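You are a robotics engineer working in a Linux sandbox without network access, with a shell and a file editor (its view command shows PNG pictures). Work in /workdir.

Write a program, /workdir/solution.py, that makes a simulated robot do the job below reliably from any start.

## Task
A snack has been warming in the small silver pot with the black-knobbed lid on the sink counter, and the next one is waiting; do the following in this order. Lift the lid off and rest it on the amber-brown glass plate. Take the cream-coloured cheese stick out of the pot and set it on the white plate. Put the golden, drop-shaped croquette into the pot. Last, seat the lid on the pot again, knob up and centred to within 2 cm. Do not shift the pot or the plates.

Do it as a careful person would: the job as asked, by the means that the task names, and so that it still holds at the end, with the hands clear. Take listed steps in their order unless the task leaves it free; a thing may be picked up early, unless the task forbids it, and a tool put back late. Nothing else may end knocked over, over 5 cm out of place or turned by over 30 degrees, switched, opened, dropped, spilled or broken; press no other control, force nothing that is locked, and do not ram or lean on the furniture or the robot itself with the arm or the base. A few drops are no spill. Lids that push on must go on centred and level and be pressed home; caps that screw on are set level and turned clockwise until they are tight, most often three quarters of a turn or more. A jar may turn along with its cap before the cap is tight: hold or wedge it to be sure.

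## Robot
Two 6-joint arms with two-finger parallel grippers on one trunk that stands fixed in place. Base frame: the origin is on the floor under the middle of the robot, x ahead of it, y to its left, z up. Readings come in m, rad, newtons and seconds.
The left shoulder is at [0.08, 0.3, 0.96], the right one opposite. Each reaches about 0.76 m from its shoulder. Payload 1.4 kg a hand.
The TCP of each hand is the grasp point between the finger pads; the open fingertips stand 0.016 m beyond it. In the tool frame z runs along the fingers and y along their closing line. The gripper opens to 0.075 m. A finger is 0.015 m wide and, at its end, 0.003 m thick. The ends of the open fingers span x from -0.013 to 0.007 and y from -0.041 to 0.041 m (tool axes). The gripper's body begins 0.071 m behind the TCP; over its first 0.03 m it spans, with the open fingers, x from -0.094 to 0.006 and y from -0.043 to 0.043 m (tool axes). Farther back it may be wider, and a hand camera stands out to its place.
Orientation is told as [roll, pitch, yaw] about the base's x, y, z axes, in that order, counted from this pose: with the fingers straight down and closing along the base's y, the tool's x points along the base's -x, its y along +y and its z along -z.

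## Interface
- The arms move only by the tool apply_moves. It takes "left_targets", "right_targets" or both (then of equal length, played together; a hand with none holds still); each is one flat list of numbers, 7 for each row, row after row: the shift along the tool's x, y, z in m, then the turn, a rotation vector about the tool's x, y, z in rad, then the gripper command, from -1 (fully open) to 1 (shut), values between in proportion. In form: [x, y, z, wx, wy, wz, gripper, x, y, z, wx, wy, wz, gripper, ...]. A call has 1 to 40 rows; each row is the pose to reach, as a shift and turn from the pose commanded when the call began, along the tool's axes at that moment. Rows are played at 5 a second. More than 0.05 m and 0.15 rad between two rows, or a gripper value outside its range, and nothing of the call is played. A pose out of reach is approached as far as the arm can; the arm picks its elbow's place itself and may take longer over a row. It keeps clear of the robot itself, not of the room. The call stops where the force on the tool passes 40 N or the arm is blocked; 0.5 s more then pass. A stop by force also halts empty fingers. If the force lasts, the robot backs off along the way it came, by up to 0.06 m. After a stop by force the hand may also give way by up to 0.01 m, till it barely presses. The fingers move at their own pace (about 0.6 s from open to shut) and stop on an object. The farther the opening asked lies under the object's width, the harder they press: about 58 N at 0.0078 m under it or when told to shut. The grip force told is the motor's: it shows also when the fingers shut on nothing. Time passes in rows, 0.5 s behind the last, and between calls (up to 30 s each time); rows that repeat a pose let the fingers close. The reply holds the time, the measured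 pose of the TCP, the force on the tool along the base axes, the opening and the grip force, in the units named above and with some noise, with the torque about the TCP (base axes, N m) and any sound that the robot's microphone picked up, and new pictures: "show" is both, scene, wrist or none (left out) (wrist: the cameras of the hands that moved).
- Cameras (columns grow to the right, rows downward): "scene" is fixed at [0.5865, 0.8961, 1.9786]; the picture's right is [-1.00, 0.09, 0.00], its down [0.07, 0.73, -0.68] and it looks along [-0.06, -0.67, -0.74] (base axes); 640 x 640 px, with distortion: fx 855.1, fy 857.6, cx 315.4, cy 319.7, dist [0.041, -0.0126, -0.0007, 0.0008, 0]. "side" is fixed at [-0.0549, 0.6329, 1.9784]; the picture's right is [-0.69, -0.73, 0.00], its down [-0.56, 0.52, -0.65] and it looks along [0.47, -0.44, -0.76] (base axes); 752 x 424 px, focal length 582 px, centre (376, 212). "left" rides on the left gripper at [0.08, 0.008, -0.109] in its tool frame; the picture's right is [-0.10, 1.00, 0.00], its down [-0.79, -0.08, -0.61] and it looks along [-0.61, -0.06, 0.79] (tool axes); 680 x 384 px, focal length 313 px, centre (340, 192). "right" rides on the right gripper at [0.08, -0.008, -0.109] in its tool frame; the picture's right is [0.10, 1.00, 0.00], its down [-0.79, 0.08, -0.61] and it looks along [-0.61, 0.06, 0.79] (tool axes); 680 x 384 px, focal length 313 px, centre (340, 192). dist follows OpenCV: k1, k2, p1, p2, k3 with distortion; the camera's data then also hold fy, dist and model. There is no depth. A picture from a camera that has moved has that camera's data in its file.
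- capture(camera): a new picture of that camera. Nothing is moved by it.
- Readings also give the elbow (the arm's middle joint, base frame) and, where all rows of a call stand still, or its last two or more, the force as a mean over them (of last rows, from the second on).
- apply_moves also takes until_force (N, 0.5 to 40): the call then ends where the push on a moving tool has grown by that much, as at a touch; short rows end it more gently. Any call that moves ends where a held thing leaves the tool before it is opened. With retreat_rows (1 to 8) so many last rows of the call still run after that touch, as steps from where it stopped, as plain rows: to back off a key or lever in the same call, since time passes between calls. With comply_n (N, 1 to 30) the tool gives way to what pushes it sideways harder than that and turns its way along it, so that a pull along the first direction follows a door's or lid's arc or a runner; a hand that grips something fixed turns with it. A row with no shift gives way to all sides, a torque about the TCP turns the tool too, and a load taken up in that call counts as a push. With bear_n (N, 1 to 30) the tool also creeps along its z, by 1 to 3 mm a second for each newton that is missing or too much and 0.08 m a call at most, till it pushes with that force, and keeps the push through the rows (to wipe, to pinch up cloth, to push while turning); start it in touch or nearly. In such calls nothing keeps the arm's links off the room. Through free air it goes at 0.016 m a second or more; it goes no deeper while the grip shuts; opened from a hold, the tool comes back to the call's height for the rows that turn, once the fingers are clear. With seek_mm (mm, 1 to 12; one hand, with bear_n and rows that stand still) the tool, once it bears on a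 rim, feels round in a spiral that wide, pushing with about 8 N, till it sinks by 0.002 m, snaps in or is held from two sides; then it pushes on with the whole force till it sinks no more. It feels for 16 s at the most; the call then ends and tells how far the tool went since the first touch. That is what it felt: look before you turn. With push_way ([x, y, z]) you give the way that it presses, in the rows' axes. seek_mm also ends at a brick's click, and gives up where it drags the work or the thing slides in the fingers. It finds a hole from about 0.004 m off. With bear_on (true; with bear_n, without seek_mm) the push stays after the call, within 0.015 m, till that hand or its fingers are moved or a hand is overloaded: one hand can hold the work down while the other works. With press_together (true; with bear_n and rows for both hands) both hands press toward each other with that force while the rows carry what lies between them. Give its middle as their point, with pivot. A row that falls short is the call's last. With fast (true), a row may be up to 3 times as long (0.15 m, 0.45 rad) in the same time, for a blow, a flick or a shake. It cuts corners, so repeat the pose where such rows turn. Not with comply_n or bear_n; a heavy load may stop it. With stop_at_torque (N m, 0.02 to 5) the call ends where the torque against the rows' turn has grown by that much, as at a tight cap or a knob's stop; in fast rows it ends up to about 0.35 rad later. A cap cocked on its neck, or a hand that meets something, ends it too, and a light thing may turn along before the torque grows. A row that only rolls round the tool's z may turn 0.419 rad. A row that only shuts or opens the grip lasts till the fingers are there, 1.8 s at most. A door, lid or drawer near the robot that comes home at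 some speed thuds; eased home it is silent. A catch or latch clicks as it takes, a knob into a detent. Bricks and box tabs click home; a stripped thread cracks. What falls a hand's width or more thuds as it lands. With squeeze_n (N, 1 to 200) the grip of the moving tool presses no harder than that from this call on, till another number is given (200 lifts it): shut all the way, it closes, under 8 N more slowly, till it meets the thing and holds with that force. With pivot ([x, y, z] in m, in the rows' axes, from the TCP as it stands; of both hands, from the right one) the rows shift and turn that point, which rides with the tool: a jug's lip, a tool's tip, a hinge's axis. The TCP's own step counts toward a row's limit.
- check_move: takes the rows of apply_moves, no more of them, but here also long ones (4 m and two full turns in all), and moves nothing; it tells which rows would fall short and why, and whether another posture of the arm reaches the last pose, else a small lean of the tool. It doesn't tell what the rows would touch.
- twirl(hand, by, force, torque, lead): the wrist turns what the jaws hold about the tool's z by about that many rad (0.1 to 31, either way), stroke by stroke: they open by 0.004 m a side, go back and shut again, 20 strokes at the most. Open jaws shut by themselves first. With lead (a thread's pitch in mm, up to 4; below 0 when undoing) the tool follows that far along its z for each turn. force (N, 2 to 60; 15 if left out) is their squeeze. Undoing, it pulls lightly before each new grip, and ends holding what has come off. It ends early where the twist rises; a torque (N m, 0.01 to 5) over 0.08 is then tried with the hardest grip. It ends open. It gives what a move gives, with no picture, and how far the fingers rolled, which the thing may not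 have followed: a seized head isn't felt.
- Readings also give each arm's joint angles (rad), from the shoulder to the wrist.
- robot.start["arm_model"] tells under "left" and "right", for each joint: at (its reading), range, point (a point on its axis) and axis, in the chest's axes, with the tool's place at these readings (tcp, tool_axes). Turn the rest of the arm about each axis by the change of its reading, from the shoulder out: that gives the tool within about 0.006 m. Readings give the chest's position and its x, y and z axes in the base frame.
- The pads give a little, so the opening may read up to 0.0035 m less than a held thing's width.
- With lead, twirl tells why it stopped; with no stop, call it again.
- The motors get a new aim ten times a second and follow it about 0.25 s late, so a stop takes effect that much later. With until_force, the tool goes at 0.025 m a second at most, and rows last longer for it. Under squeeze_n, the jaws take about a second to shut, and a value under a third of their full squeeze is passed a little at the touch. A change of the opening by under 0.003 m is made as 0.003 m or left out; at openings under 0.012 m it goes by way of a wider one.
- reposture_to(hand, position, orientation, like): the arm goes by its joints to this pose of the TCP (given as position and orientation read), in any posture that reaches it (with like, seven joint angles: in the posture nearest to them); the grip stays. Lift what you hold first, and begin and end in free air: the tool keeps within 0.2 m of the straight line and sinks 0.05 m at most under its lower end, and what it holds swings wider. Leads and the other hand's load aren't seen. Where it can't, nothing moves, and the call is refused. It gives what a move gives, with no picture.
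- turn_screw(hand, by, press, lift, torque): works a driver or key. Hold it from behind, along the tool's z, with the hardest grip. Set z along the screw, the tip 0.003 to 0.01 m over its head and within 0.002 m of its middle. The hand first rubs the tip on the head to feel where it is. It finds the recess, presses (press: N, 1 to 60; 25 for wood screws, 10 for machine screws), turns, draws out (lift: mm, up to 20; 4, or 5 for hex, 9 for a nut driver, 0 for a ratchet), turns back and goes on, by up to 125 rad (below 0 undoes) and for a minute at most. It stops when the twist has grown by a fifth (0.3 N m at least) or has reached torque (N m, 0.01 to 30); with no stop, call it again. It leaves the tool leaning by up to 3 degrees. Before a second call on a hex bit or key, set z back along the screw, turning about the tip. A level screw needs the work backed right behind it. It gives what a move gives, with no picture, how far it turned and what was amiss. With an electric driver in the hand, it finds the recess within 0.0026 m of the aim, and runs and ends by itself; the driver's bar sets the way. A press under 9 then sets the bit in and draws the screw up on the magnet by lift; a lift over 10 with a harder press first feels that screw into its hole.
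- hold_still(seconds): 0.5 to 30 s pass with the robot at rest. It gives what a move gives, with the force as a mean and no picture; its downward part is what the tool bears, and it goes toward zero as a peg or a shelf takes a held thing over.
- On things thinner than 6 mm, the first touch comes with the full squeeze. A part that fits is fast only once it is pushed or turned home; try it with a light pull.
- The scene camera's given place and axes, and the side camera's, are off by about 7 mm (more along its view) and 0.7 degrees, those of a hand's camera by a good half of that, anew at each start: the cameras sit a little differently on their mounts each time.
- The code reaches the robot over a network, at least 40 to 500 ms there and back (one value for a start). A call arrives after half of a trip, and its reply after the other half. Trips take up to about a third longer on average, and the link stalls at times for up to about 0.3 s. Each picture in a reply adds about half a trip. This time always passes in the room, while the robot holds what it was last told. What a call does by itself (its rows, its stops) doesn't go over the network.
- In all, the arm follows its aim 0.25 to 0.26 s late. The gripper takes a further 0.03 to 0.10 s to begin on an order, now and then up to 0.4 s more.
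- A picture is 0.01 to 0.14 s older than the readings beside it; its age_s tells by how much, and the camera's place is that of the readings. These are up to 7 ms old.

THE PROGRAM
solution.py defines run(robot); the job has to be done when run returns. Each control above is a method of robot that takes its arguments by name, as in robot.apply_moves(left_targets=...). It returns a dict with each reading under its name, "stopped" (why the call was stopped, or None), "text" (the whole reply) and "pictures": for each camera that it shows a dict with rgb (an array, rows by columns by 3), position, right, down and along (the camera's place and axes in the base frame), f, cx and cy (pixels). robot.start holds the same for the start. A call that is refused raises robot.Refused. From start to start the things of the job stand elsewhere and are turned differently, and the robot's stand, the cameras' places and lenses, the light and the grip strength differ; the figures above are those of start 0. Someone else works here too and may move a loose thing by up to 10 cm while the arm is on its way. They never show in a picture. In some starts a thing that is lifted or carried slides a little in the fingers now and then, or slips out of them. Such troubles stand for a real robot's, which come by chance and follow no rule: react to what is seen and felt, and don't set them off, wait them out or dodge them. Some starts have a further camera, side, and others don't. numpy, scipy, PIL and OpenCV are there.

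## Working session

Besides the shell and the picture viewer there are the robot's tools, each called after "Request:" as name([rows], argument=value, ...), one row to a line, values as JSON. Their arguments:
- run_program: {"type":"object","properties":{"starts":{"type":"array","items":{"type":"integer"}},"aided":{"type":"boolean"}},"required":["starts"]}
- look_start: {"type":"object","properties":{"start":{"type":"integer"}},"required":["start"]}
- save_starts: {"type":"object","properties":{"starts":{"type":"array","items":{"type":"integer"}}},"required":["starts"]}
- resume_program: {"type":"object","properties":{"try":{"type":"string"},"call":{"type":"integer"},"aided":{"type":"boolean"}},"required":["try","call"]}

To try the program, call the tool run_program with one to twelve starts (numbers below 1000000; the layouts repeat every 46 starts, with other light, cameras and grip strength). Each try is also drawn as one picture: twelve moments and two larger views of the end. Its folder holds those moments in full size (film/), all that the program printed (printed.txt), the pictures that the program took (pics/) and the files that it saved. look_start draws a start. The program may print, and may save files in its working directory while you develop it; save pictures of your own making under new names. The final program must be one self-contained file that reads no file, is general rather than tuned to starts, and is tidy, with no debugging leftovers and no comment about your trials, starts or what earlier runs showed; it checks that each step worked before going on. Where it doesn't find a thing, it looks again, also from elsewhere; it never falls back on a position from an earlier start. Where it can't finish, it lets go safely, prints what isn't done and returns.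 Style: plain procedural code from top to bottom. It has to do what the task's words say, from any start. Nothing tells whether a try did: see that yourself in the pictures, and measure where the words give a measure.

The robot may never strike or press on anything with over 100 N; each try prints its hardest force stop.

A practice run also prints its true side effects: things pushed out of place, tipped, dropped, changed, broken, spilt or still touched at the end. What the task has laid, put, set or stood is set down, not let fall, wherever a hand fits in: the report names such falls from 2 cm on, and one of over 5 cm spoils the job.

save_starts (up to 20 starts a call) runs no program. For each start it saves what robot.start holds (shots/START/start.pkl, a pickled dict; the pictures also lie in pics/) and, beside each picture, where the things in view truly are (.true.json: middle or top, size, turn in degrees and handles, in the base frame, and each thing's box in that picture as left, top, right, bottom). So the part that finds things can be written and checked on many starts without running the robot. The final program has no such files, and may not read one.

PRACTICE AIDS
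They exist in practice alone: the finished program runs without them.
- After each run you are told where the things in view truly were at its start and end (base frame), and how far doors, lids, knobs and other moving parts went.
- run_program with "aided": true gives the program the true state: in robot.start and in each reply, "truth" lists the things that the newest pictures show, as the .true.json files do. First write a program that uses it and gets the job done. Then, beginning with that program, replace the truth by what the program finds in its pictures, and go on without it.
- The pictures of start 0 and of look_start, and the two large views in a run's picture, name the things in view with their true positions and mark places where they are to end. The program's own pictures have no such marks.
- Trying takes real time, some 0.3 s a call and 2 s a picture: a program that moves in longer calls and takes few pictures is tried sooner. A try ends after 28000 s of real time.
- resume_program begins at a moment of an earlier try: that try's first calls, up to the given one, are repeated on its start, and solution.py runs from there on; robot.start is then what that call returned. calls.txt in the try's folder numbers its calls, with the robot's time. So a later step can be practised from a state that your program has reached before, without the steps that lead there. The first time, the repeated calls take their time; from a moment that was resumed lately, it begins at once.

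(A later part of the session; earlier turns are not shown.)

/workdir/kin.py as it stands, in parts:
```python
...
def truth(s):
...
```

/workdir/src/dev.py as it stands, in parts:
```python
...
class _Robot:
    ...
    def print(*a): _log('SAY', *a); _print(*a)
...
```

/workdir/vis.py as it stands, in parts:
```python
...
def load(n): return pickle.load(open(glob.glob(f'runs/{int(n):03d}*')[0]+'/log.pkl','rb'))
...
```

```bash
cd /workdir && cat src/70_task.py src/dev.py; cat pics.py t_fixed.py t_plan.py kin.py
```

```text
def sight(job, arm, thing, spread, learn=True):
    view = hand_view(job, arm)
    found = find(view, thing.parts, thing.centre, spread, (thing.axis,), 0.1 if thing is job.things.lid else 0.05)
    if found.score < 0.25:
        raise RuntimeError(f"the {thing.name} is not seen")
    if learn:
        learn_twist(arm, view, found, thing.height)
    thing.centre = found.centre
    if thing is job.things.lid:
        thing.axis = found.axis
    return view


def inspect(job, arm, thing):
    arm.opening = OPEN
    travel(job, arm, *viewpoint(job, arm, thing.centre + (0.06 if thing is job.things.pot else 0) * UP, 0.28, 0.65))
    return sight(job, arm, thing, (0.06, 0.04))


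def pick(job, arm, thing, target):
    grasp = plan_grasp(job, [arm], thing, target)
    arm.opening = thing.width + GRASP_ROOM
    travel(job, arm, *reachable_pose(arm, grasp.position - 0.05 * grasp.axes[:, 2], grasp.axes))
    for _ in range(2):
        sight(job, arm, thing, (0.02, 0.015), False)
        shift_straight(job, arm, thing.centre + grasp.grip_at * thing.axis - grasp.axes @ PINCH, grasp.axes)
        settle(job, arm)
    set_opening(job, arm, 0.0, 7, squeeze_n=thing.squeeze)
    arm.load = load_of(thing, *true_pose(arm))
    hand_view(job, arm)


def place(job, arm, thing, target):
    p = plan_placing(job, arm, arm.load, target)
    travel(job, arm, *reachable_pose(arm, p.position + 0.03 * UP, p.axes))
    position, axes = true_pose(arm)
    thing.centre, thing.axis = position + axes @ arm.load.centre, axes @ arm.load.axis
    sight(job, arm, thing, (0.015, 0.015), False)
    fixed_views(job)
    arm.load = load_of(thing, *true_pose(arm))
    p = plan_placing(job, arm, arm.load, target)
    shift_straight(job, arm, p.position + 0.002 * UP, p.axes)
    settle(job, arm)
    hand_view(job, arm)
    set_opening(job, arm, thing.width + RELEASE_ROOM)
    position, axes = true_pose(arm)
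    thing.centre, thing.axis = position + axes @ arm.load.centre, axes @ arm.load.axis
    thing.height = thing.centre[2]
    arm.load = None
    shift_straight(job, arm, *reachable_pose(arm, p.position - 0.05 * p.axes[:, 2], p.axes))
    sight(job, arm, thing, (0.02, 0.015), False)


def run(robot):
    job = Record(robot=robot, things=new_things(), arms=[new_arm(robot.start, side) for side in ("left", "right")])
    things = job.things
    for arm in job.arms:
        raise_over_counter(job, arm)
    views = fixed_views(job)
    for thing in (things.lid, things.amber, things.white, things.croquette):
        found, view = max(((find(view, thing.parts, np.array([0.5, 0, thing.height]), (0.85, 0.015), lean=0.07), view) for view in views), key=lambda x: x[0].score)
        thing.centre = at_height(view, found.centre, thing.height)
        if thing is things.lid:
            things.pot.centre = thing.centre * [1, 1, 0] + COUNTER * UP
            note_handles(view, things.pot, things.pot.centre)
    arm = plan_grasp(job, job.arms, things.lid, things.amber).arm
    inspect(job, arm, things.amber)
    inspect(job, arm, things.lid)
    things.pot.centre = things.lid.centre - 0.0845 * UP
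    pick(job, arm, things.lid, things.amber)
    place(job, arm, things.lid, things.amber)
    for a in [arm] + [b for b in job.arms if b is not arm]:
        inspect(job, a, things.pot)
        for d, s in ((0.25, 0.9), (0.2, 0.4), (0.2, 0.2)):
            travel(job, a, *viewpoint(job, a, things.pot.centre + 0.07 * UP, d, s))
            hand_view(job, a)
        park(job, a)
    fixed_views(job)
    inspect(job, arm, things.pot)
    pick(job, arm, things.lid, things.pot)
    place(job, arm, things.lid, things.pot)
    inspect(job, arm, things.lid)
    park(job, arm)
    fixed_views(job)


# ================= development wrapper (never in the final file)
import pickle as _pk, traceback as _tb, sys as _sys, time as _time
np.set_printoptions(linewidth=220, precision=4, suppress=True)
_D = Record(lines=[], pics=[], finds=[], truth={}, job=None, calls=0)
def _log(*a): _D.lines.append(' '.join(str(x) for x in a))
def _who():
    f = _sys._getframe(2); n = []
    while f and f.f_code.co_name != 'run':
        if f.f_code.co_name[0] not in '_<' and f.f_code.co_name not in ('play', 'follow', 'wrapped', 'hand_view'): n.append(f.f_code.co_name)
        f = f.f_back
    return '/'.join(n[::-1][-3:])
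def _truth(r):
    T = {}
    for t in r.get('truth') or []:
        n = t['name']
        if n == 'side plate': n = 'amber' if max(t['size']) > 0.17 else 'white'
        T[{'small pot': 'pot', 'small pot lid': 'lid', 'curd cheese stick': 'stick', 'chicken croquette': 'croquette'}.get(n, n)] = t
    for n, t in T.items():
        o = _D.truth.get(n)
        if n in ('pot', 'lid', 'stick', 'croquette', 'amber', 'white') and (o is None or length(np.subtract(o['centre'], t['centre'])) > 0.0009 or abs(o['tilt'] - t['tilt']) > 0):
            _log('      TRUE', n, t['centre'], 'tilt', t['tilt'], 'yaw', t['yaw'], t.get('handles', ''))
    _D.truth.update(T); return T
class _Robot:
    def __init__(s, r): s.r = r; s.start = dict(r.start); s.Refused = r.Refused; _truth(r.start); s.start.pop('truth', None)
    def capture(s, camera):
        r = s.r.capture(camera=camera); _D.calls += 1; _log(f'#{_D.calls} pic{len(_D.pics)}', camera, _who()); T = _truth(r)
        arm = [a for a in (_D.job.arms if _D.job else []) if a.side == camera]
        _D.pics.append(dict(camera=camera, pic=r['pictures'][camera], truth=dict(_D.truth), shown=list(T), who=_who(), arm=_pk.loads(_pk.dumps({k: v for k, v in vars(arm[0]).items() if k != 'load'})) if arm else None))
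        r['pictures'][camera]['_n'] = len(_D.pics) - 1
        return r
    def apply_moves(s, **k):
        r = s.r.apply_moves(**k); _D.calls += 1; _D.last = r
        if r['stopped'] or 'out of reach' in r['text'] or 'sound' in r['text'] or 'heard' in r['text']:
            _log('   !!', r['stopped'], [l for l in r['text'].split('\n') if not l.startswith(('left_', 'right_', 'chest', 'time_s')) and 'joints allow' not in l])
        return r
    def __getattr__(s, n): return getattr(s.r, n)
_play, _find, _run, _new_view, _plan_grasp, _learn = play, find, run, new_view, plan_grasp, learn_twist
def new_view(p):
    v = _new_view(p); v.n = p.get('_n', -1); return v
def play(job, arm, positions, axes, **o):
    _D.job = job
    try: _play(job, arm, positions, axes, **o)
    finally:
        r = _D.last; p, R = true_pose(arm)
        _log(f"#{_D.calls} t={r['time_s']:.0f}", arm.side[0], _who(), len(positions), 'at', p, 'pitch %.0f' % np.degrees(np.arccos(-R[2, 2])), 'miss', (1000 * (arm.reading[0] - arm.goal[0])).round(1),
             'lead', (1000 * (arm.command[0] - arm.goal[0])).round(1), 'F', r[arm.side + '_ft_force'], 'gap', arm.gap, r[arm.side + '_gripper_force'])
def find(view, parts, near, spread, axes=(UP,), lean=0.1):
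    t = _time.process_time(); f = _find(view, parts, near, spread, axes, lean)
    n = [k for k, th in vars(_D.job.things).items() if any(p is parts[0] for p in th.parts)] or ['fingers' if parts[0].colour == 'black' else 'other']; n = n[0]; e = ''
    if n in _D.truth:
        e = 'err', (1000 * (f.centre + {'lid': .0175, 'pot': .0375, 'croquette': .01, 'stick': 0}.get(n, -.0105) * f.axis - _D.truth[n]['centre'])).round(1)
    _log(f'    find{len(_D.finds)} pic{view.n}', n, '%.2f' % f.score, f.centre, 'axis', np.round(f.axis, 2), *e, '%.1fs' % (_time.process_time() - t))
    _D.finds.append(dict(pic=view.n, name=n, origin=view.origin, cam_axes=view.axes, free=np.packbits(view.free > .5), near=near, spread=spread, axes=axes, lean=lean, found=Record(**vars(f)), who=_who()))
    return f
def plan_grasp(job, arms, thing, target):
    t = _time.process_time(); g = _plan_grasp(job, arms, thing, target)
    _log('    plan', thing.name, '->', target.name, g.arm.side, 'cost %.1f pitch %.0f grip %.3f' % (g.cost, np.degrees(np.arccos(-g.axes[2, 2])), g.grip_at), 'handles %.0f' % np.degrees(job.things.pot.heading), '%.1fs' % (_time.process_time() - t)); return g
def learn_twist(arm, *a):
    _learn(arm, *a); _log('    twist', arm.side, np.degrees(arm.twist).round(1))
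def run(robot):
    global print
    _print = print
    def print(*a): _log('SAY', *a); _print(*a)
    try: _run(_Robot(robot))
    except Exception: _log(_tb.format_exc()); _print(_tb.format_exc()[-400:])
    finally:
        open('log.txt', 'w').write('\n'.join(_D.lines) + '\n')
        for p in _D.pics: p['pic'] = dict(p['pic'], rgb=cv2.imencode('.png', p['pic']['rgb'])[1])
        _pk.dump(dict(pics=_D.pics, finds=_D.finds), open('log.pkl', 'wb'))
from lib import *
def loadrun(r):
    D=pickle.load(open(glob.glob(f'runs/{r}')[0]+'/log.pkl','rb'))
    for p in D['pics']: p['pic']['rgb']=cv2.imdecode(p['pic']['rgb'],1)
    return D
def view_of(D,f):
    v=new_view(D['pics'][f['pic']]['pic']); v.origin,v.axes=f['origin'],f['cam_axes']; v.free=np.float32(np.unpackbits(f['free'])[:v.free.size].reshape(v.free.shape)); return v
if __name__=='__main__':
    ims=[]
    for a in sys.argv[1:]:
        if '_' in a: D=loadrun(a); continue
        if a[0]=='f':
            f=D['finds'][int(a[1:])]; th=getattr(new_things(),f['name']); p=D['pics'][f['pic']]
            ims.append(crop(p['pic']['rgb'],view_of(D,f),th.parts,[f['found']],f['found'].centre,.075 if f['name'] in('stick','croquette') else .125,400,f"{a} {f['name']} {f['found'].score:.2f}",p['camera'] in('left','right'))); continue
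        p=D['pics'][int(a)]; im=gam(p['pic']['rgb'],.7)
        if p['camera'] in('left','right'): im=im[::-1,::-1].copy()
        cv2.putText(im,a+' '+p['camera'],(4,18),0,.6,(255,255,0),2); ims.append(im)
    show(ims,min(len(ims),3 if ims[0].shape[1]>500 else 5))
from lib import *
from kin import truth
from multiprocessing import Pool
cv2.setNumThreads(1)
TH=new_things()
names=sys.argv[1].split(',')
def one(s):
    st=pickle.load(open(f'shots/{s}/start.pkl','rb')); T=truth(s); out=[]
    for c in ('scene','side'):
        v=new_view(st['pictures'][c])
        for n in names:
            th=getattr(TH,n); t=time.time(); f=find(v,th.parts,np.array([.5,0,th.height]),(.85,.015),lean=.1 if n=='lid' else .04); t=time.time()-t
            p=v.origin+(f.centre-v.origin)*(th.height-v.origin[2])/(f.centre[2]-v.origin[2])
            tr=np.array(T[n[:4] if n=='croquette' else n]['centre'][:2]+[th.height]); e=length(p-tr)
            out.append((s,c,n,f.score,e,t,crop(st['pictures'][c]['rgb'],v,th.parts,[f],tr if e>.045 else f.centre,.12 if n!='croquette' else .06,200,f'{s}{c} {f.score:.2f} t{getattr(f,"tint",0):.2f}\ne{e*1000:.0f}')))
    return out
with Pool(2) as P: R=sum(P.map(one,range(36)),[])
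ims=[]
for n in names:
    X=[r for r in R if r[2]==n]; g=[r for r in X if r[4]<.045]; b=[r for r in X if r[4]>=.045]
    print(n,'good',len(g),np.percentile([r[3] for r in g],[0,10,50,90]),'err',np.percentile([r[4] for r in g],[50,100]),'time',np.mean([r[5] for r in X]).round(2),'bad',[(r[0],r[1],round(float(r[3]),2)) for r in b])
    ims+=[r[6] for r in (b+sorted(g,key=lambda r:r[3]))[:40//len(names)//10*10]]
show(ims,10)
from lib import *
from kin import truth
def setup(s):
    st=pickle.load(open(f'shots/{s}/start.pkl','rb')); T=truth(s)
    job=Record(robot=None,things=new_things(),arms=[new_arm(st,x) for x in ('left','right')]); th=job.things
    y=np.radians(T['pot']['yaw']); th.pot.heading=y
    T.setdefault('stick',{'centre':list(np.array(T['pot']['centre'])+.02*level(y+np.pi/2))})
    for n,t in vars(th).items(): t.centre=np.array(list(T[n[:4] if n=='croquette' else n]['centre'][:2])+[t.height])
    return job
if __name__=='__main__':
  for s in range(36):
    job=setup(s); th=job.things; row=[]; t0=time.time()
    for a,b in ((th.lid,th.amber),(th.stick,th.white),(th.croquette,th.pot),(th.lid,th.pot)):
        try:
            g=plan_grasp(job,job.arms,a,b); L=load_of(a,g.position,g.axes); p=plan_placing(job,g.arm,L,b)
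            c1=clearance(job,g.arm,g.position[None],g.axes[None],a.width+GRASP_ROOM)[0]; c2=clearance(job,g.arm,p.position[None],p.axes[None],a.width+RELEASE_ROOM,a)[0]
            a.centre,a.axis=p.position+p.axes@L.centre,p.axes@L.axis
            row.append('%s p%2.0f/%2.0f c%4.1f/%4.1f r%2.0f/%2.0f off%2.0f t%2.0f'%(g.arm.side[0],np.degrees(np.arccos(-g.axes[2,2])),np.degrees(np.arccos(-p.axes[2,2])),g.cost,p.cost,c1*1000,c2*1000,1000*length((a.centre-b.centre)[:2]),np.degrees(angle_between(a.axis,UP))))
        except RuntimeError as e: row.append('%-38s'%'NONE'); a.centre=b.centre+.02*UP
    print('%2d'%s,' | '.join(row),'%.1fs'%(time.time()-t0))
import numpy as np,json,os,pickle
from scipy.spatial.transform import Rotation as Rot
DOWN=np.diag([-1.,1,-1])
def rv(v): return Rot.from_rotvec(v).as_matrix()
def tool_R(heading,pitch,roll=0):
    return rv([0,0,heading])@rv([0,-pitch,0])@DOWN@rv([0,0,roll])
L1,L2,L3,L4,OFF,BEND=0.264,0.2523,0.0738,0.1666,0.0438,0.2401
def ik(side,p,R):
    s=1 if side=='left' else -1
    W=np.array(p)-OFF*R[:,0]-L4*R[:,2]-np.array([0.06,0.3*s,0.96])
    az=np.arctan2(W[1],W[0]); A=rv([0,0,az]); W=A.T@W; Rl=A.T@R
    z=Rl[:,2]; yaw=np.arcsin(z[1]); pit=np.arctan2(z[0],-z[2])
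    u=W[0]-0.02-L3*np.sin(pit); v=W[2]+L3*np.cos(pit)
    d=np.hypot(u,v)
    return d,az,pit,yaw
def truth(s):
    T={}
    for c in ['scene','side']:
        f=f'shots/{s}/pics/000_{c}.true.json'
        if os.path.exists(f):
            for t in json.load(open(f))['things']:
                n=t['name']
                if n=='side plate': n='amber' if t['size'][0]>0.17 else 'white'
                T[{'small pot':'pot','small pot lid':'lid','curd cheese stick':'stick','chicken croquette':'croq'}.get(n,n)]=t
    return T
def minpitch(side,p,lim=0.512):
    s=1 if side=='left' else -1
    az=np.arctan2(p[1]-0.3*s,p[0]-0.06)
    for t in range(0,100):
        if ik(side,p,tool_R(az,np.radians(t)))[0]<lim: return t
    return -1
if __name__=='__main__':
    print('min pitch  L/R:  knob  amber  stick  white(centre) white(-4cm) croq  potfloor')
    for s in range(36):
        T=truth(s)
        if 'stick' not in T: T['stick']={'centre':np.array(T['pot']['centre'])+[0,.02,0]}
        row=[]
        for n,z,back in [('lid',1.045,0),('amber',0.985,0),('stick',0.985,0),('white',0.99,0),('white',0.99,0.035),('croq',0.945,0),('pot',0.955,0)]:
            r=[]
            for side in ['left','right']:
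                p=np.array(T[n]['centre'],float); p[2]=z
                b=np.array([0.06,0.3 if side=='left' else -0.3]); d=p[:2]-b; p[:2]-=back*d/np.linalg.norm(d)
                r.append(minpitch(side,p))
            row.append('%3d/%3d'%tuple(r))
        print('%2d'%s,'   '.join(row))
```

View /workdir/start0/pics/000_scene.png

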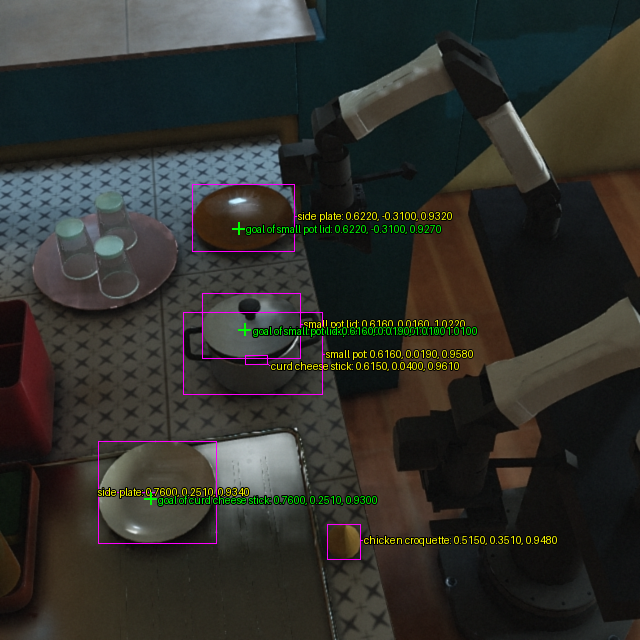

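```bash
cd /workdir && cat x_servo.py; ls runs; cat runs/006_start1/log.txt | cut -c1-220 | head -120
```

```text
def run(robot):
    job = Record(robot=robot, things=new_things(), arms=[new_arm(robot.start, side) for side in ("left", "right")])
    for arm in job.arms: raise_over_counter(job, arm)
    arm=job.arms[1]; out={}
    def m(): return (1000*(arm.reading[0]-arm.goal[0])).round(1)
    for P,pitch in (([0.64,-0.3,1.09],0.95),([0.55,-0.25,1.07],0.7)):
      P=np.array(P); A=hand_axes(0.,pitch)
      for back in (-0.05*A[:,2], np.array([-0.015,0,0.02])):
        for mode,gain,shape in (('A',.8,[1]),('B',.9,[1,1,.5]),('C',.6,[1,1,1]),('D',1,[1.3,.6,.6])):
            follow(job,arm,[P+back],[A],0.04); shift_straight(job,arm,P,A); lead=np.zeros(3); line=[m()[2]]
            for k in range(8):
                miss=arm.goal[0]-arm.reading[0]
                if length(miss*[1,1,.7])<.0012: break
                lead+=gain*miss; play(job,arm,arm.goal[0]+np.outer(shape,lead),np.array([arm.goal[1]]*len(shape))); line.append(m()[2])
            c=arm.command; play(job,arm,np.array([c[0]]*8),np.array([c[1]]*8))
            out.setdefault(mode,[]).append(' '.join('%.0f'%x for x in line)+' => '+str(m().tolist()))
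    open('log.txt','w').write('\n'.join(k+' '+' | '.join(v) for k,v in out.items())+'\n')
003_start0
004_start0
005_start1
005_start10
005_start13
005_start24
005_start4
005_start8
006_start1
006_start13
006_start4
007_start1
007_start4
008_start13
008_start20
008_start4
      TRUE lid [0.582, -0.037, 1.022] tilt 7 yaw -89.0 [[0.582, -0.039, 1.039]]
      TRUE amber [0.542, -0.275, 0.932] tilt 0 yaw 177.0 
      TRUE stick [0.581, -0.013, 0.961] tilt 0 yaw -89.0 
      TRUE white [0.695, 0.309, 0.934] tilt 0 yaw -57.0 
      TRUE croquette [0.489, 0.148, 0.948] tilt 0 yaw 137.0 
      TRUE pot [0.581, -0.033, 0.958] tilt 0 yaw 1.0 
#1 t=2 l raise_over_counter 8 at [0.3602 0.3029 1.0433] pitch 16 miss [ 0.2  0.  -6.7] lead [0. 0. 0.] F [-1.4, -1.8, -3.4] gap 0.075 0.1
#2 t=4 l raise_over_counter 6 at [0.262  0.3004 1.1013] pitch 32 miss [2.  0.4 1.3] lead [0. 0. 0.] F [2.3, 1.4, 4.8] gap 0.075 0.0
#3 t=7 r raise_over_counter 8 at [ 0.3072 -0.299   1.0458] pitch 17 miss [ 1.3  0.5 -4.2] lead [0. 0. 0.] F [1.2, -0.5, -0.7] gap 0.075 0.1
#4 t=8 r raise_over_counter 5 at [ 0.2617 -0.2998  1.1003] pitch 32 miss [1.7 0.2 0.3] lead [0. 0. 0.] F [-0.2, -0.3, -1.2] gap 0.075 0.2
#5 pic0 scene fixed_views
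#6 pic1 side fixed_views
    find0 pic0 lid 0.72 [ 0.6009 -0.0397  0.9938] axis [ 0.01 -0.09  1.  ] err [ 19.1  -4.4 -10.8] 1.8s
    find1 pic1 lid 0.66 [ 0.5789 -0.0329  1.0056] axis [-0.01 -0.1   1.  ] err [-3.2  2.3  1. ] 2.8s
    find2 pic0 amber 0.71 [ 0.559  -0.2678  0.9466] axis [0.01 0.01 1.  ] err [16.9  7.1  4.1] 0.9s
    find3 pic1 amber 0.87 [ 0.5348 -0.2759  0.9495] axis [ 0.   -0.02  1.  ] err [-7.2 -0.8  7. ] 1.1s
    find4 pic0 white 0.96 [0.6929 0.3196 0.9709] axis [-0.02 -0.    1.  ] err [-1.9 10.6 26.4] 1.0s
    find5 pic1 white 0.96 [0.6745 0.2881 0.9642] axis [-0.01 -0.01  1.  ] err [-20.4 -20.8  19.7] 1.4s
    find6 pic0 croquette 0.86 [0.4942 0.1623 0.967 ] axis [ 0. -0.  1.] err [ 5.2 14.3 29. ] 1.7s
    find7 pic1 croquette 0.89 [0.4844 0.1481 0.9408] axis [-0.    0.01  1.  ] err [-4.7  0.2  2.8] 1.2s
    plan lid -> amber plate right cost 0.5 pitch 52 grip 0.036 handles 0 0.0s
#7 t=24 r inspect/travel 8 at [ 0.4341 -0.2717  1.0523] pitch 29 miss [-3.8 -0.6 -0.4] lead [0. 0. 0.] F [-3.9, -1.1, -2.3] gap 0.075 0.1
#8 pic2 right inspect/sight
    find8 pic2 fingers 0.70 [-0.0048  0.0014  0.0036] axis [0. 0. 1.] 0.1s
    find9 pic2 amber 0.77 [ 0.5412 -0.2755  0.9377] axis [ 0.01 -0.02  1.  ] err [-0.9 -0.3 -4.8] 0.1s
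    twist right [ 0.  -1.1 -0. ]
#9 t=27 r inspect/travel 9 at [ 0.4881 -0.0794  1.1001] pitch 39 miss [ 0.5 -1.5  2.2] lead [0. 0. 0.] F [-7.8, -4.5, -6.1] gap 0.075 0.0
#10 pic3 right inspect/sight
    find10 pic3 fingers 0.61 [-0.005   0.0015  0.0035] axis [ 0. -0.  1.] 0.1s
    find11 pic3 lid 0.62 [ 0.5863 -0.0318  1.0043] axis [-0.   -0.15  0.99] err [ 4.2  2.5 -0.4] 0.2s
    twist right [ 0.  -1.1 -0. ]
    plan lid -> amber plate right cost 1.1 pitch 48 grip 0.036 handles 0 0.0s
#11 t=29 r pick/travel 5 at [ 0.5467 -0.0567  1.0825] pitch 48 miss [-1.7 -0.5  5.7] lead [0. 0. 0.] F [-8.0, -3.3, -3.2] gap 0.052 0.1
#12 pic4 right pick/sight
    find12 pic4 lid 0.55 [ 0.5878 -0.0322  1.0049] axis [-0.   -0.16  0.99] err [5.7 2.1 0.2] 0.2s
#13 t=32 r pick/shift_straight 8 at [ 0.5801 -0.0407  1.0473] pitch 48 miss [-2.9 -0.7  3.5] lead [0. 0. 0.] F [-9.7, -5.0, -6.0] gap 0.052 0.0
#14 t=33 r pick/settle 1 at [ 0.5831 -0.0389  1.0454] pitch 48 miss [0.1 1.2 1.6] lead [ 2.3  0.6 -2.8] F [3.9, 2.1, 2.4] gap 0.052 0.1
#15 t=34 r pick/settle 1 at [ 0.5836 -0.0393  1.0445] pitch 48 miss [0.6 0.8 0.7] lead [ 2.2 -0.4 -4.1] F [6.6, 3.9, 3.5] gap 0.052 0.1
#16 t=35 r pick/settle 1 at [ 0.5837 -0.0397  1.0435] pitch 48 miss [ 0.7  0.4 -0.3] lead [ 1.7 -1.  -4.7] F [-1.7, 0.1, -0.2] gap 0.052 0.1
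#17 pic5 right pick/sight
    find13 pic5 lid 0.55 [ 0.5858 -0.0327  1.005 ] axis [-0.01 -0.15  0.99] err [3.7 1.7 0.3] 0.2s
#18 t=37 r pick/shift_straight 2 at [ 0.5818 -0.0401  1.0378] pitch 47 miss [ 0.9  0.1 -6. ] lead [0. 0. 0.] F [8.4, 4.5, 4.7] gap 0.052 0.3
#19 t=38 r pick/settle 1 at [ 0.5808 -0.0396  1.0403] pitch 48 miss [-0.1  0.6 -3.6] lead [-0.7 -0.1  4.8] F [6.0, 2.5, 1.7] gap 0.052 0.0
#20 t=39 r pick/settle 1 at [ 0.5804 -0.0406  1.0467] pitch 48 miss [-0.5 -0.3  2.8] lead [-0.7 -0.6  7.7] F [11.2, 4.5, 4.4] gap 0.052 0.0
#21 t=40 r pick/settle 1 at [ 0.5807 -0.0412  1.045 ] pitch 48 miss [-0.2 -0.9  1.1] lead [-0.3 -0.4  5.5] F [7.3, 3.9, 2.4] gap 0.052 0.0
#22 t=41 r pick/settle 1 at [ 0.5808 -0.0413  1.0438] pitch 48 miss [-0.1 -1.  -0.1] lead [-0.2  0.3  4.7] F [-0.8, 0.4, -1.6] gap 0.052 0.0
#23 t=44 r pick/set_opening 7 at [ 0.5805 -0.0404  1.0453] pitch 48 miss [-0.4 -0.1  1.4] lead [-0.2  0.3  4.7] F [1.2, 1.1, 0.9] gap 0.0323 38.3
#24 pic6 right pick
#25 t=49 r place/travel 18 at [ 0.5371 -0.2736  1.003 ] pitch 43 miss [-2.2  1.8 -6.4] lead [0. 0. 0.] F [5.3, 1.5, 1.7] gap 0.0323 38.6
#26 pic7 right place/sight
      TRUE lid [0.537, -0.273, 0.981] tilt 3 yaw -105.0 [[0.538, -0.273, 0.998]]
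    find14 pic7 lid 0.61 [ 0.5409 -0.2731  0.9619] axis [ 0.03 -0.01  1.  ] err [ 4.4 -0.3 -1.6] 0.2s
#27 pic8 scene place/fixed_views
#28 pic9 side place/fixed_views
#29 t=52 r place/shift_straight 5 at [ 0.537  -0.2742  0.979 ] pitch 43 miss [-2.3  1.4 -2.2] lead [0. 0. 0.] F [2.7, 0.2, 1.7] gap 0.0323 38.1
#30 t=53 r place/settle 1 at [ 0.539  -0.2752  0.9781] pitch 44 miss [-0.3  0.4 -3.1] lead [ 1.8 -1.1  1.7] F [2.2, 0.7, 0.5] gap 0.0323 38.4
#31 t=54 r place/settle 1 at [ 0.539  -0.2756  0.9782] pitch 44 miss [-0.3 -0.  -3. ] lead [ 2.1 -1.4  4.2] F [2.5, 0.0, -0.1] gap 0.0323 37.9
#32 t=55 r place/settle 1 at [ 0.5392 -0.2754  0.9793] pitch 44 miss [-0.1  0.2 -1.9] lead [ 2.3 -1.3  6.6] F [5.0, -0.4, -0.7] gap 0.0323 38.3
#33 t=56 r place/settle 1 at [ 0.5393 -0.2756  0.9791] pitch 44 miss [-0.  -0.  -2.1] lead [ 2.4 -1.5  8.1] F [2.4, -0.2, -1.1] gap 0.0323 38.7
#34 t=56 r place/settle 1 at [ 0.5392 -0.2757  0.9808] pitch 44 miss [-0.  -0.1 -0.4] lead [ 2.4 -1.4  9.8] F [3.3, -0.2, -0.3] gap 0.0323 38.8
#35 pic10 right place
      TRUE lid [0.54, -0.275, 0.958] tilt 1 yaw -105.0 [[0.54, -0.275, 0.976]]
#36 t=59 r place/set_opening 3 at [ 0.5392 -0.2755  0.9808] pitch 44 miss [-0.   0.1 -0.4] lead [ 2.4 -1.4  9.8] F [3.7, 0.3, -0.3] gap 0.0423 0.0
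#37 t=61 r place/shift_straight 8 at [ 0.5078 -0.2765  1.0138] pitch 44 miss [ 3.5  0.8 -1.3] lead [0. 0. 0.] F [4.0, -0.4, 0.8] gap 0.0423 0.0
#38 pic11 right place/sight
      TRUE lid [0.54, -0.276, 0.955] tilt 1 yaw -105.0 [[0.54, -0.276, 0.972]]
    find15 pic11 lid 0.38 [ 0.5483 -0.276   0.9362] axis [-0.09  0.01  1.  ] err [ 6.7  0.2 -1.4] 0.2s
#39 t=64 r inspect/travel 9 at [ 0.4825 -0.0794  1.0819] pitch 36 miss [ 0.2 -3.5  2.6] lead [0. 0. 0.] F [-9.6, -5.4, -7.7] gap 0.075 0.1
#40 pic12 right inspect/sight
    find16 pic12 fingers 0.61 [-0.0049  0.0014  0.0036] axis [0. 0. 1.] 0.1s
    find17 pic12 pot 0.67 [ 0.5804 -0.0327  0.9235] axis [ 0.01 -0.02  1.  ] err [-0.3 -0.4  3. ] 0.2s
    twist right [ 0.  -0.9 -0. ]
#41 t=66 r travel 2 at [ 0.4837 -0.0755  1.0894] pitch 35 miss [ 0.3 -1.9  2.5] lead [0. 0. 0.] F [-8.8, -5.7, -7.5] gap 0.075 0.1
#42 pic13 right 
    find18 pic13 fingers 0.59 [-0.0047  0.0014  0.0038] axis [0. 0. 1.] 0.1s
#43 t=68 r travel 4 at [ 0.497  -0.0679  1.0551] pitch 43 miss [ 0.8 -0.8 -3.1] lead [0. 0. 0.] F [2.7, 1.1, 2.3] gap 0.075 0.1
#44 pic14 right 
    find19 pic14 fingers 0.61 [-0.0049  0.0015  0.0034] axis [ 0. -0.  1.] 0.1s
#45 t=70 r travel 3 at [ 0.4744 -0.0796  1.0509] pitch 49 miss [ 1.  -0.9 -3.1] lead [0. 0. 0.] F [7.5, 3.6, 3.5] gap 0.075 0.0
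#46 pic15 right 
    find20 pic15 fingers 0.72 [-0.005   0.0015  0.0033] axis [ 0. -0.  1.] 0.1s
#47 t=74 r park/travel 13 at [ 0.2614 -0.3005  1.098 ] pitch 31 miss [ 1.4 -0.5 -2. ] lead [0. 0. 0.] F [0.0, 0.4, -2.7] gap 0.075 0.1
#48 t=78 l inspect/travel 15 at [0.4786 0.0262 1.0806] pitch 38 miss [0.2 2.8 3.8] lead [0. 0. 0.] F [-8.3, 6.9, -6.4] gap 0.075 0.1
#49 pic16 left inspect/sight
    find21 pic16 fingers 0.63 [ 0.0032 -0.0001 -0.0056] axis [ 0. -0.  1.] 0.1s
    find22 pic16 pot 0.72 [ 0.5754 -0.0313  0.9196] axis [ 0.   -0.01  1.  ] err [-5.6  1.2 -0.9] 0.1s
    twist left [-0.  -0.1  0. ]
#50 t=80 l travel 2 at [0.4833 0.0221 1.0826] pitch 38 miss [1.4 1.7 3.1] lead [0. 0. 0.] F [-4.7, 3.5, -5.3] gap 0.075 0.0
#51 pic17 left 
    find23 pic17 fingers 0.61 [ 0.003  -0.0001 -0.0055] axis [ 0. -0.  1.] 0.1s
#52 t=82 l travel 3 at [0.4989 0.0111 1.0512] pitch 43 miss [ 1.1  1.  -5.4] lead [0. 0. 0.] F [7.4, -5.8, 5.1] gap 0.075 0.0
#53 pic18 left 
    find24 pic18 fingers 0.68 [ 0.0031 -0.0001 -0.0055] axis [ 0. -0.  1.] 0.1s
#54 t=84 l travel 4 at [0.4762 0.026  1.0428] pitch 52 miss [ 2.6  0.4 -3.8] lead [0. 0. 0.] F [3.6, -1.9, 3.2] gap 0.075 0.1
#55 pic19 left 
    find25 pic19 fingers 0.69 [ 0.0032 -0.0001 -0.0056] axis [-0. -0.  1.] 0.1s
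#56 t=88 l park/travel 15 at [0.2624 0.3009 1.0976] pitch 31 miss [ 2.4  0.9 -2.4] lead [0. 0. 0.] F [-0.6, -1.2, -2.5] gap 0.075 0.1
#57 pic20 scene fixed_views
#58 pic21 side fixed_views
#59 t=92 r inspect/travel 12 at [ 0.4476 -0.0916  1.1107] pitch 33 miss [ 0.2 -2.2  3.2] lead [0. 0. 0.] F [-6.9, -3.9, -6.0] gap 0.075 0.0
#60 pic22 right inspect/sight
    find26 pic22 fingers 0.61 [-0.0048  0.0014  0.0037] axis [0. 0. 1.] 0.1s
    find27 pic22 pot 0.70 [ 0.581  -0.0345  0.9222] axis [ 0.01 -0.01  1.  ] err [ 0.5 -1.9  1.7] 0.2s
    twist right [-0.  -0.7 -0. ]
    plan lid -> pot right cost 0.8 pitch 52 grip 0.036 handles 0 0.0s
#61 t=95 r pick/travel 10 at [ 0.501  -0.2762  1.0037] pitch 51 miss [ 0.6  1.6 -2. ] lead [0. 0. 0.] F [4.4, 1.4, 1.6] gap 0.052 0.2
#62 pic23 right pick/sight
    find28 pic23 lid 0.70 [ 0.5452 -0.2762  0.935 ] axis [ 0.02 -0.02  1.  ] err [ 5.5 -0.5 -2.5] 0.2s
#63 t=98 r pick/shift_straight 8 at [ 0.5367 -0.2765  0.9733] pitch 51 miss [-3.8  0.6 -0.5] lead [0. 0. 0.] F [-5.9, 1.4, -0.8] gap 0.052 0.0
#64 t=99 r pick/settle 1 at [ 0.5399 -0.277   0.9748] pitch 52 miss [-0.6  0.1  1. ] lead [ 3.  -0.5  0.4] F [-5.0, -0.8, -1.6] gap 0.052 0.1
#65 pic24 right pick/sight
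    find29 pic24 lid 0.56 [ 0.5442 -0.2756  0.9351] axis [ 0.02 -0.02  1.  ] err [ 4.5  0.1 -2.4] 0.2s
#66 t=101 r pick/shift_straight 2 at [ 0.5401 -0.2761  0.9754] pitch 52 miss [0.6 0.4 1.4] lead [0. 0. 0.] F [0.6, -0.1, 0.4] gap 0.052 0.0
#67 t=102 r pick/settle 1 at [ 0.54   -0.2764  0.9751] pitch 52 miss [0.5 0.1 1.1] lead [-0.4 -0.3 -1.1] F [1.6, 0.8, 1.6] gap 0.052 0.0
#68 t=103 r pick/settle 1 at [ 0.5397 -0.2769  0.9747] pitch 52 miss [ 0.2 -0.4  0.7] lead [-0.8 -0.4 -2. ] F [3.7, -0.5, 2.6] gap 0.052 0.1
#69 t=105 r pick/set_opening 7 at [ 0.5398 -0.2764  0.9742] pitch 52 miss [0.3 0.1 0.2] lead [-0.8 -0.4 -2. ] F [2.1, -0.1, 1.1] gap 0.0323 38.9
#70 pic25 right pick
   !! stopped in row 12 (right hand): the held thing left the tool; the commanded pose is now the measured one ['stopped in row 12 (right hand): the held thing left the tool; the commanded pose is now the measured one']
#71 t=110 r place/travel 20 at [ 0.5599 -0.1417  1.0774] pitch 53 miss [0. 0. 0.] lead [0. 0. 0.] F [-0.4, 0.1, 0.3] gap 0.0 39.1
Traceback (most recent call last):
```

```bash
cd /workdir && python kin.py; python - <<'E'
from kin import truth
import json
for s in range(36):
    T=truth(s); print(s,*[ (n,[round(x,3) for x in T[n]['centre'][:2]]) for n in ('pot','amber','white','croq')],T['pot']['yaw'])
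for t in json.load(open('shots/31/pics/000_scene.true.json'))['things']: print(t)
E
```

```text
min pitch  L/R:  knob  amber  stick  white(centre) white(-4cm) croq  potfloor
 0  54/ 57    -1/ 34    44/ 53    65/ -1    57/ -1     6/ -1    44/ 48
 1  53/ 46    81/ 17    43/ 41    50/ -1    42/ -1     5/ 42    42/ 35
 2  52/ 43    -1/ 15    42/ 38    47/ -1    39/ 95     6/ 36    42/ 32
 3  -1/ 12    -1/  0    -1/  3    -1/ 48    -1/ 41    69/  0    -1/  0
 4  46/ 43    80/ 17    36/ 38    41/ -1    34/ -1     0/ 39    35/ 33
 5  59/ 58    76/ 32    50/ 54    64/ -1    55/ -1    21/ 60    49/ 49
 6  53/ 52    81/ 27    44/ 48    38/ -1    31/ -1    14/ 46    43/ 43
 7  59/ 43    77/ 15    50/ 37    51/ 83    43/ 71     9/ 45    49/ 32
 8  47/ 39    63/ 11    37/ 33    41/ 80    34/ 69    11/ 31    36/ 28
 9  52/ 43    92/ 22    42/ 38    40/ -1    33/ -1     0/ 52    41/ 33
10  50/ 24    84/  0    39/ 17    35/ 90    28/ 74     0/ 42    39/ 11
11  54/ 46    -1/ 21    45/ 41    42/ -1    34/ -1     5/ 51    44/ 36
12  56/ 42    -1/ 22    46/ 37    32/ -1    25/ -1    12/ 33    46/ 32
13  44/ 52    77/ 22    34/ 48    45/ -1    38/ -1     0/ 66    33/ 42
14  95/ 38    -1/ 39    80/ 31    97/ 96    77/ 77    38/ 17    84/ 27
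15  63/ 45    -1/ 26    54/ 39    64/ -1    55/ -1    24/ 31    54/ 34
16  16/ -1    34/ 73     3/ -1    30/ -1    23/ -1     0/ -1     1/ -1
17  62/ 38    -1/ 14    53/ 32    57/ 94    49/ 76    25/ 28    52/ 27
18  39/ 30    68/  0    28/ 24    38/ -1    30/ 89     0/ 19    27/ 18
19  58/ 42    77/  8    49/ 37    62/ -1    54/ -1    13/ 53    48/ 32
20  51/ 53    -1/ 27    42/ 48    34/ -1    26/ -1     8/ 45    41/ 43
21  54/ 37    88/  8    45/ 32    41/ 82    34/ 70    13/ 29    44/ 26
22  54/ 54    83/ 36    44/ 49    41/ -1    34/ -1     0/ 64    44/ 45
23  49/ 62    78/ 28    40/ 59    66/ -1    57/ -1    13/ -1    38/ 53
24  38/ 32    91/  3    27/ 26    41/ -1    34/ 82     0/ 44    26/ 20
25  31/ 25    52/  0    20/ 20    40/ -1    33/ -1     0/ 25    19/ 13
26  46/ 48    -1/ 21    36/ 43    52/ -1    45/ -1     0/ 40    35/ 38
27  65/ 48    -1/ 21    56/ 43    58/ -1    50/ -1    21/ 52    56/ 38
28  43/ 46    91/ 17    33/ 41    33/ -1    26/ -1     0/ 60    32/ 36
29  49/ 45    76/ 20    39/ 40    47/ -1    39/ -1     0/ 62    39/ 35
30  25/ 86    47/ 66    12/ 81    28/ -1    21/ -1     0/ 67    11/ 77
31  88/ 61    -1/ 42    76/ 56    88/ -1    74/ -1    41/ 43    78/ 52
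32  45/ 42    77/ 19    36/ 37    46/ -1    39/ 82     3/ 31    35/ 32
33  73/ 53    -1/ 37    62/ 47    44/ -1    37/ -1    13/ 61    63/ 43
34  54/ 47    90/ 18    44/ 42    39/ -1    32/ -1    13/ 37    44/ 37
35  53/ 49    73/ 22    44/ 45    49/ -1    41/ -1     6/ 81    43/ 39
0 ('pot', [0.616, 0.019]) ('amber', [0.622, -0.31]) ('white', [0.76, 0.251]) ('croq', [0.515, 0.351]) 4.0
1 ('pot', [0.581, -0.033]) ('amber', [0.542, -0.275]) ('white', [0.695, 0.309]) ('croq', [0.489, 0.148]) 1.0
2 ('pot', [0.57, -0.042]) ('amber', [0.532, -0.326]) ('white', [0.677, 0.221]) ('croq', [0.481, 0.116]) -2.0
3 ('pot', [0.441, -0.468]) ('amber', [0.185, -0.693]) ('white', [0.686, -0.343]) ('croq', [0.461, -0.307]) -43.0
4 ('pot', [0.553, -0.009]) ('amber', [0.542, -0.273]) ('white', [0.653, 0.26]) ('croq', [0.443, 0.172]) 4.0
5 ('pot', [0.634, 0.0]) ('amber', [0.604, -0.198]) ('white', [0.755, 0.264]) ('croq', [0.569, 0.176]) -4.0
6 ('pot', [0.604, -0.002]) ('amber', [0.584, -0.238]) ('white', [0.637, 0.357]) ('croq', [0.524, 0.138]) 1.0
7 ('pot', [0.586, -0.078]) ('amber', [0.531, -0.271]) ('white', [0.679, 0.132]) ('croq', [0.505, 0.153]) -3.0
8 ('pot', [0.543, -0.037]) ('amber', [0.511, -0.23]) ('white', [0.641, 0.171]) ('croq', [0.485, 0.078]) 1.0
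9 ('pot', [0.571, -0.039]) ('amber', [0.565, -0.281]) ('white', [0.648, 0.274]) ('croq', [0.479, 0.218]) 3.0
10 ('pot', [0.497, -0.115]) ('amber', [0.466, -0.338]) ('white', [0.619, 0.225]) ('croq', [0.405, 0.215]) 3.0
11 ('pot', [0.587, -0.037]) ('amber', [0.56, -0.321]) ('white', [0.657, 0.303]) ('croq', [0.501, 0.192]) 1.0
12 ('pot', [0.578, -0.064]) ('amber', [0.562, -0.368]) ('white', [0.612, 0.304]) ('croq', [0.491, 0.085]) 2.0
13 ('pot', [0.573, 0.044]) ('amber', [0.561, -0.244]) ('white', [0.673, 0.248]) ('croq', [0.483, 0.28]) 1.0
14 ('pot', [0.602, -0.235]) ('amber', [0.587, -0.559]) ('white', [0.773, -0.001]) ('croq', [0.518, -0.092]) 0.0
15 ('pot', [0.602, -0.091]) ('amber', [0.583, -0.278]) ('white', [0.748, 0.2]) ('croq', [0.523, 0.031]) 2.0
16 ('pot', [0.488, 0.365]) ('amber', [0.61, 0.176]) ('white', [0.47, 0.656]) ('croq', [0.209, 0.583]) 38.0
17 ('pot', [0.575, -0.117]) ('amber', [0.524, -0.364]) ('white', [0.703, 0.125]) ('croq', [0.518, 0.014]) -6.0
18 ('pot', [0.49, -0.039]) ('amber', [0.447, -0.298]) ('white', [0.636, 0.255]) ('croq', [0.41, 0.077]) -4.0
19 ('pot', [0.582, -0.078]) ('amber', [0.503, -0.292]) ('white', [0.745, 0.215]) ('croq', [0.532, 0.172]) -7.0
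20 ('pot', [0.598, 0.013]) ('amber', [0.59, -0.27]) ('white', [0.615, 0.36]) ('croq', [0.502, 0.155]) 0.0
21 ('pot', [0.557, -0.081]) ('amber', [0.501, -0.323]) ('white', [0.642, 0.175]) ('croq', [0.486, 0.062]) -3.0
22 ('pot', [0.611, 0.004]) ('amber', [0.624, -0.202]) ('white', [0.653, 0.313]) ('croq', [0.49, 0.267]) 6.0
23 ('pot', [0.614, 0.071]) ('amber', [0.59, -0.222]) ('white', [0.762, 0.35]) ('croq', [0.543, 0.361]) -1.0
24 ('pot', [0.494, -0.023]) ('amber', [0.481, -0.343]) ('white', [0.651, 0.22]) ('croq', [0.405, 0.224]) 2.0
25 ('pot', [0.453, -0.023]) ('amber', [0.386, -0.26]) ('white', [0.648, 0.277]) ('croq', [0.377, 0.14]) -4.0
26 ('pot', [0.57, 0.013]) ('amber', [0.559, -0.304]) ('white', [0.705, 0.246]) ('croq', [0.463, 0.162]) 4.0
27 ('pot', [0.617, -0.084]) ('amber', [0.562, -0.319]) ('white', [0.73, 0.276]) ('croq', [0.559, 0.138]) -6.0
28 ('pot', [0.554, 0.019]) ('amber', [0.544, -0.296]) ('white', [0.615, 0.356]) ('croq', [0.466, 0.266]) 2.0
29 ('pot', [0.571, -0.017]) ('amber', [0.555, -0.247]) ('white', [0.681, 0.326]) ('croq', [0.475, 0.27]) 4.0
30 ('pot', [0.533, 0.277]) ('amber', [0.648, 0.088]) ('white', [0.505, 0.591]) ('croq', [0.397, 0.338]) 39.0
31 ('pot', [0.691, -0.103]) ('amber', [0.662, -0.285]) ('white', [0.819, 0.213]) ('croq', [0.605, 0.009]) 2.0
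32 ('pot', [0.55, -0.014]) ('amber', [0.548, -0.255]) ('white', [0.671, 0.197]) ('croq', [0.462, 0.106]) 4.0
33 ('pot', [0.645, -0.091]) ('amber', [0.635, -0.346]) ('white', [0.668, 0.266]) ('croq', [0.54, 0.211]) 5.0
34 ('pot', [0.589, -0.03]) ('amber', [0.547, -0.292]) ('white', [0.644, 0.28]) ('croq', [0.505, 0.099]) 0.0
35 ('pot', [0.594, -0.018]) ('amber', [0.56, -0.231]) ('white', [0.691, 0.317]) ('croq', [0.516, 0.305]) -1.0
{'name': 'small pot lid', 'centre': [0.692, -0.106, 1.022], 'size': [0.148, 0.148, 0.047], 'yaw': -88.0, 'tilt': 7, 'foot_top_z': [0.989, 1.054], 'handles': [[0.692, -0.108, 1.039]], 'box': [283, 203, 374, 258]}
{'name': 'side plate', 'centre': [0.662, -0.285, 0.932], 'size': [0.184, 0.175, 0.023], 'yaw': 178.0, 'tilt': 0, 'foot_top_z': [0.92, 0.943], 'box': [356, 184, 458, 250]}
{'name': 'curd cheese stick', 'centre': [0.691, -0.082, 0.961], 'size': [0.032, 0.032, 0.075], 'yaw': -88.0, 'tilt': 0, 'foot_top_z': [0.924, 0.999], 'box': [307, 253, 332, 263]}
{'name': 'side plate', 'centre': [0.819, 0.213, 0.934], 'size': [0.16, 0.152, 0.023], 'yaw': -37.0, 'tilt': 0, 'foot_top_z': [0.923, 0.946], 'box': [76, 289, 182, 369]}
{'name': 'chicken croquette', 'centre': [0.605, 0.009, 0.948], 'size': [0.044, 0.044, 0.056], 'yaw': -35.0, 'tilt': 0, 'foot_top_z': [0.92, 0.976], 'box': [308, 305, 336, 338]}
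{'name': 'small pot', 'centre': [0.691, -0.103, 0.958], 'size': [0.216, 0.14, 0.075], 'yaw': 2.0, 'tilt': 0, 'foot_top_z': [0.92, 0.995], 'box': [272, 207, 388, 296]}
```

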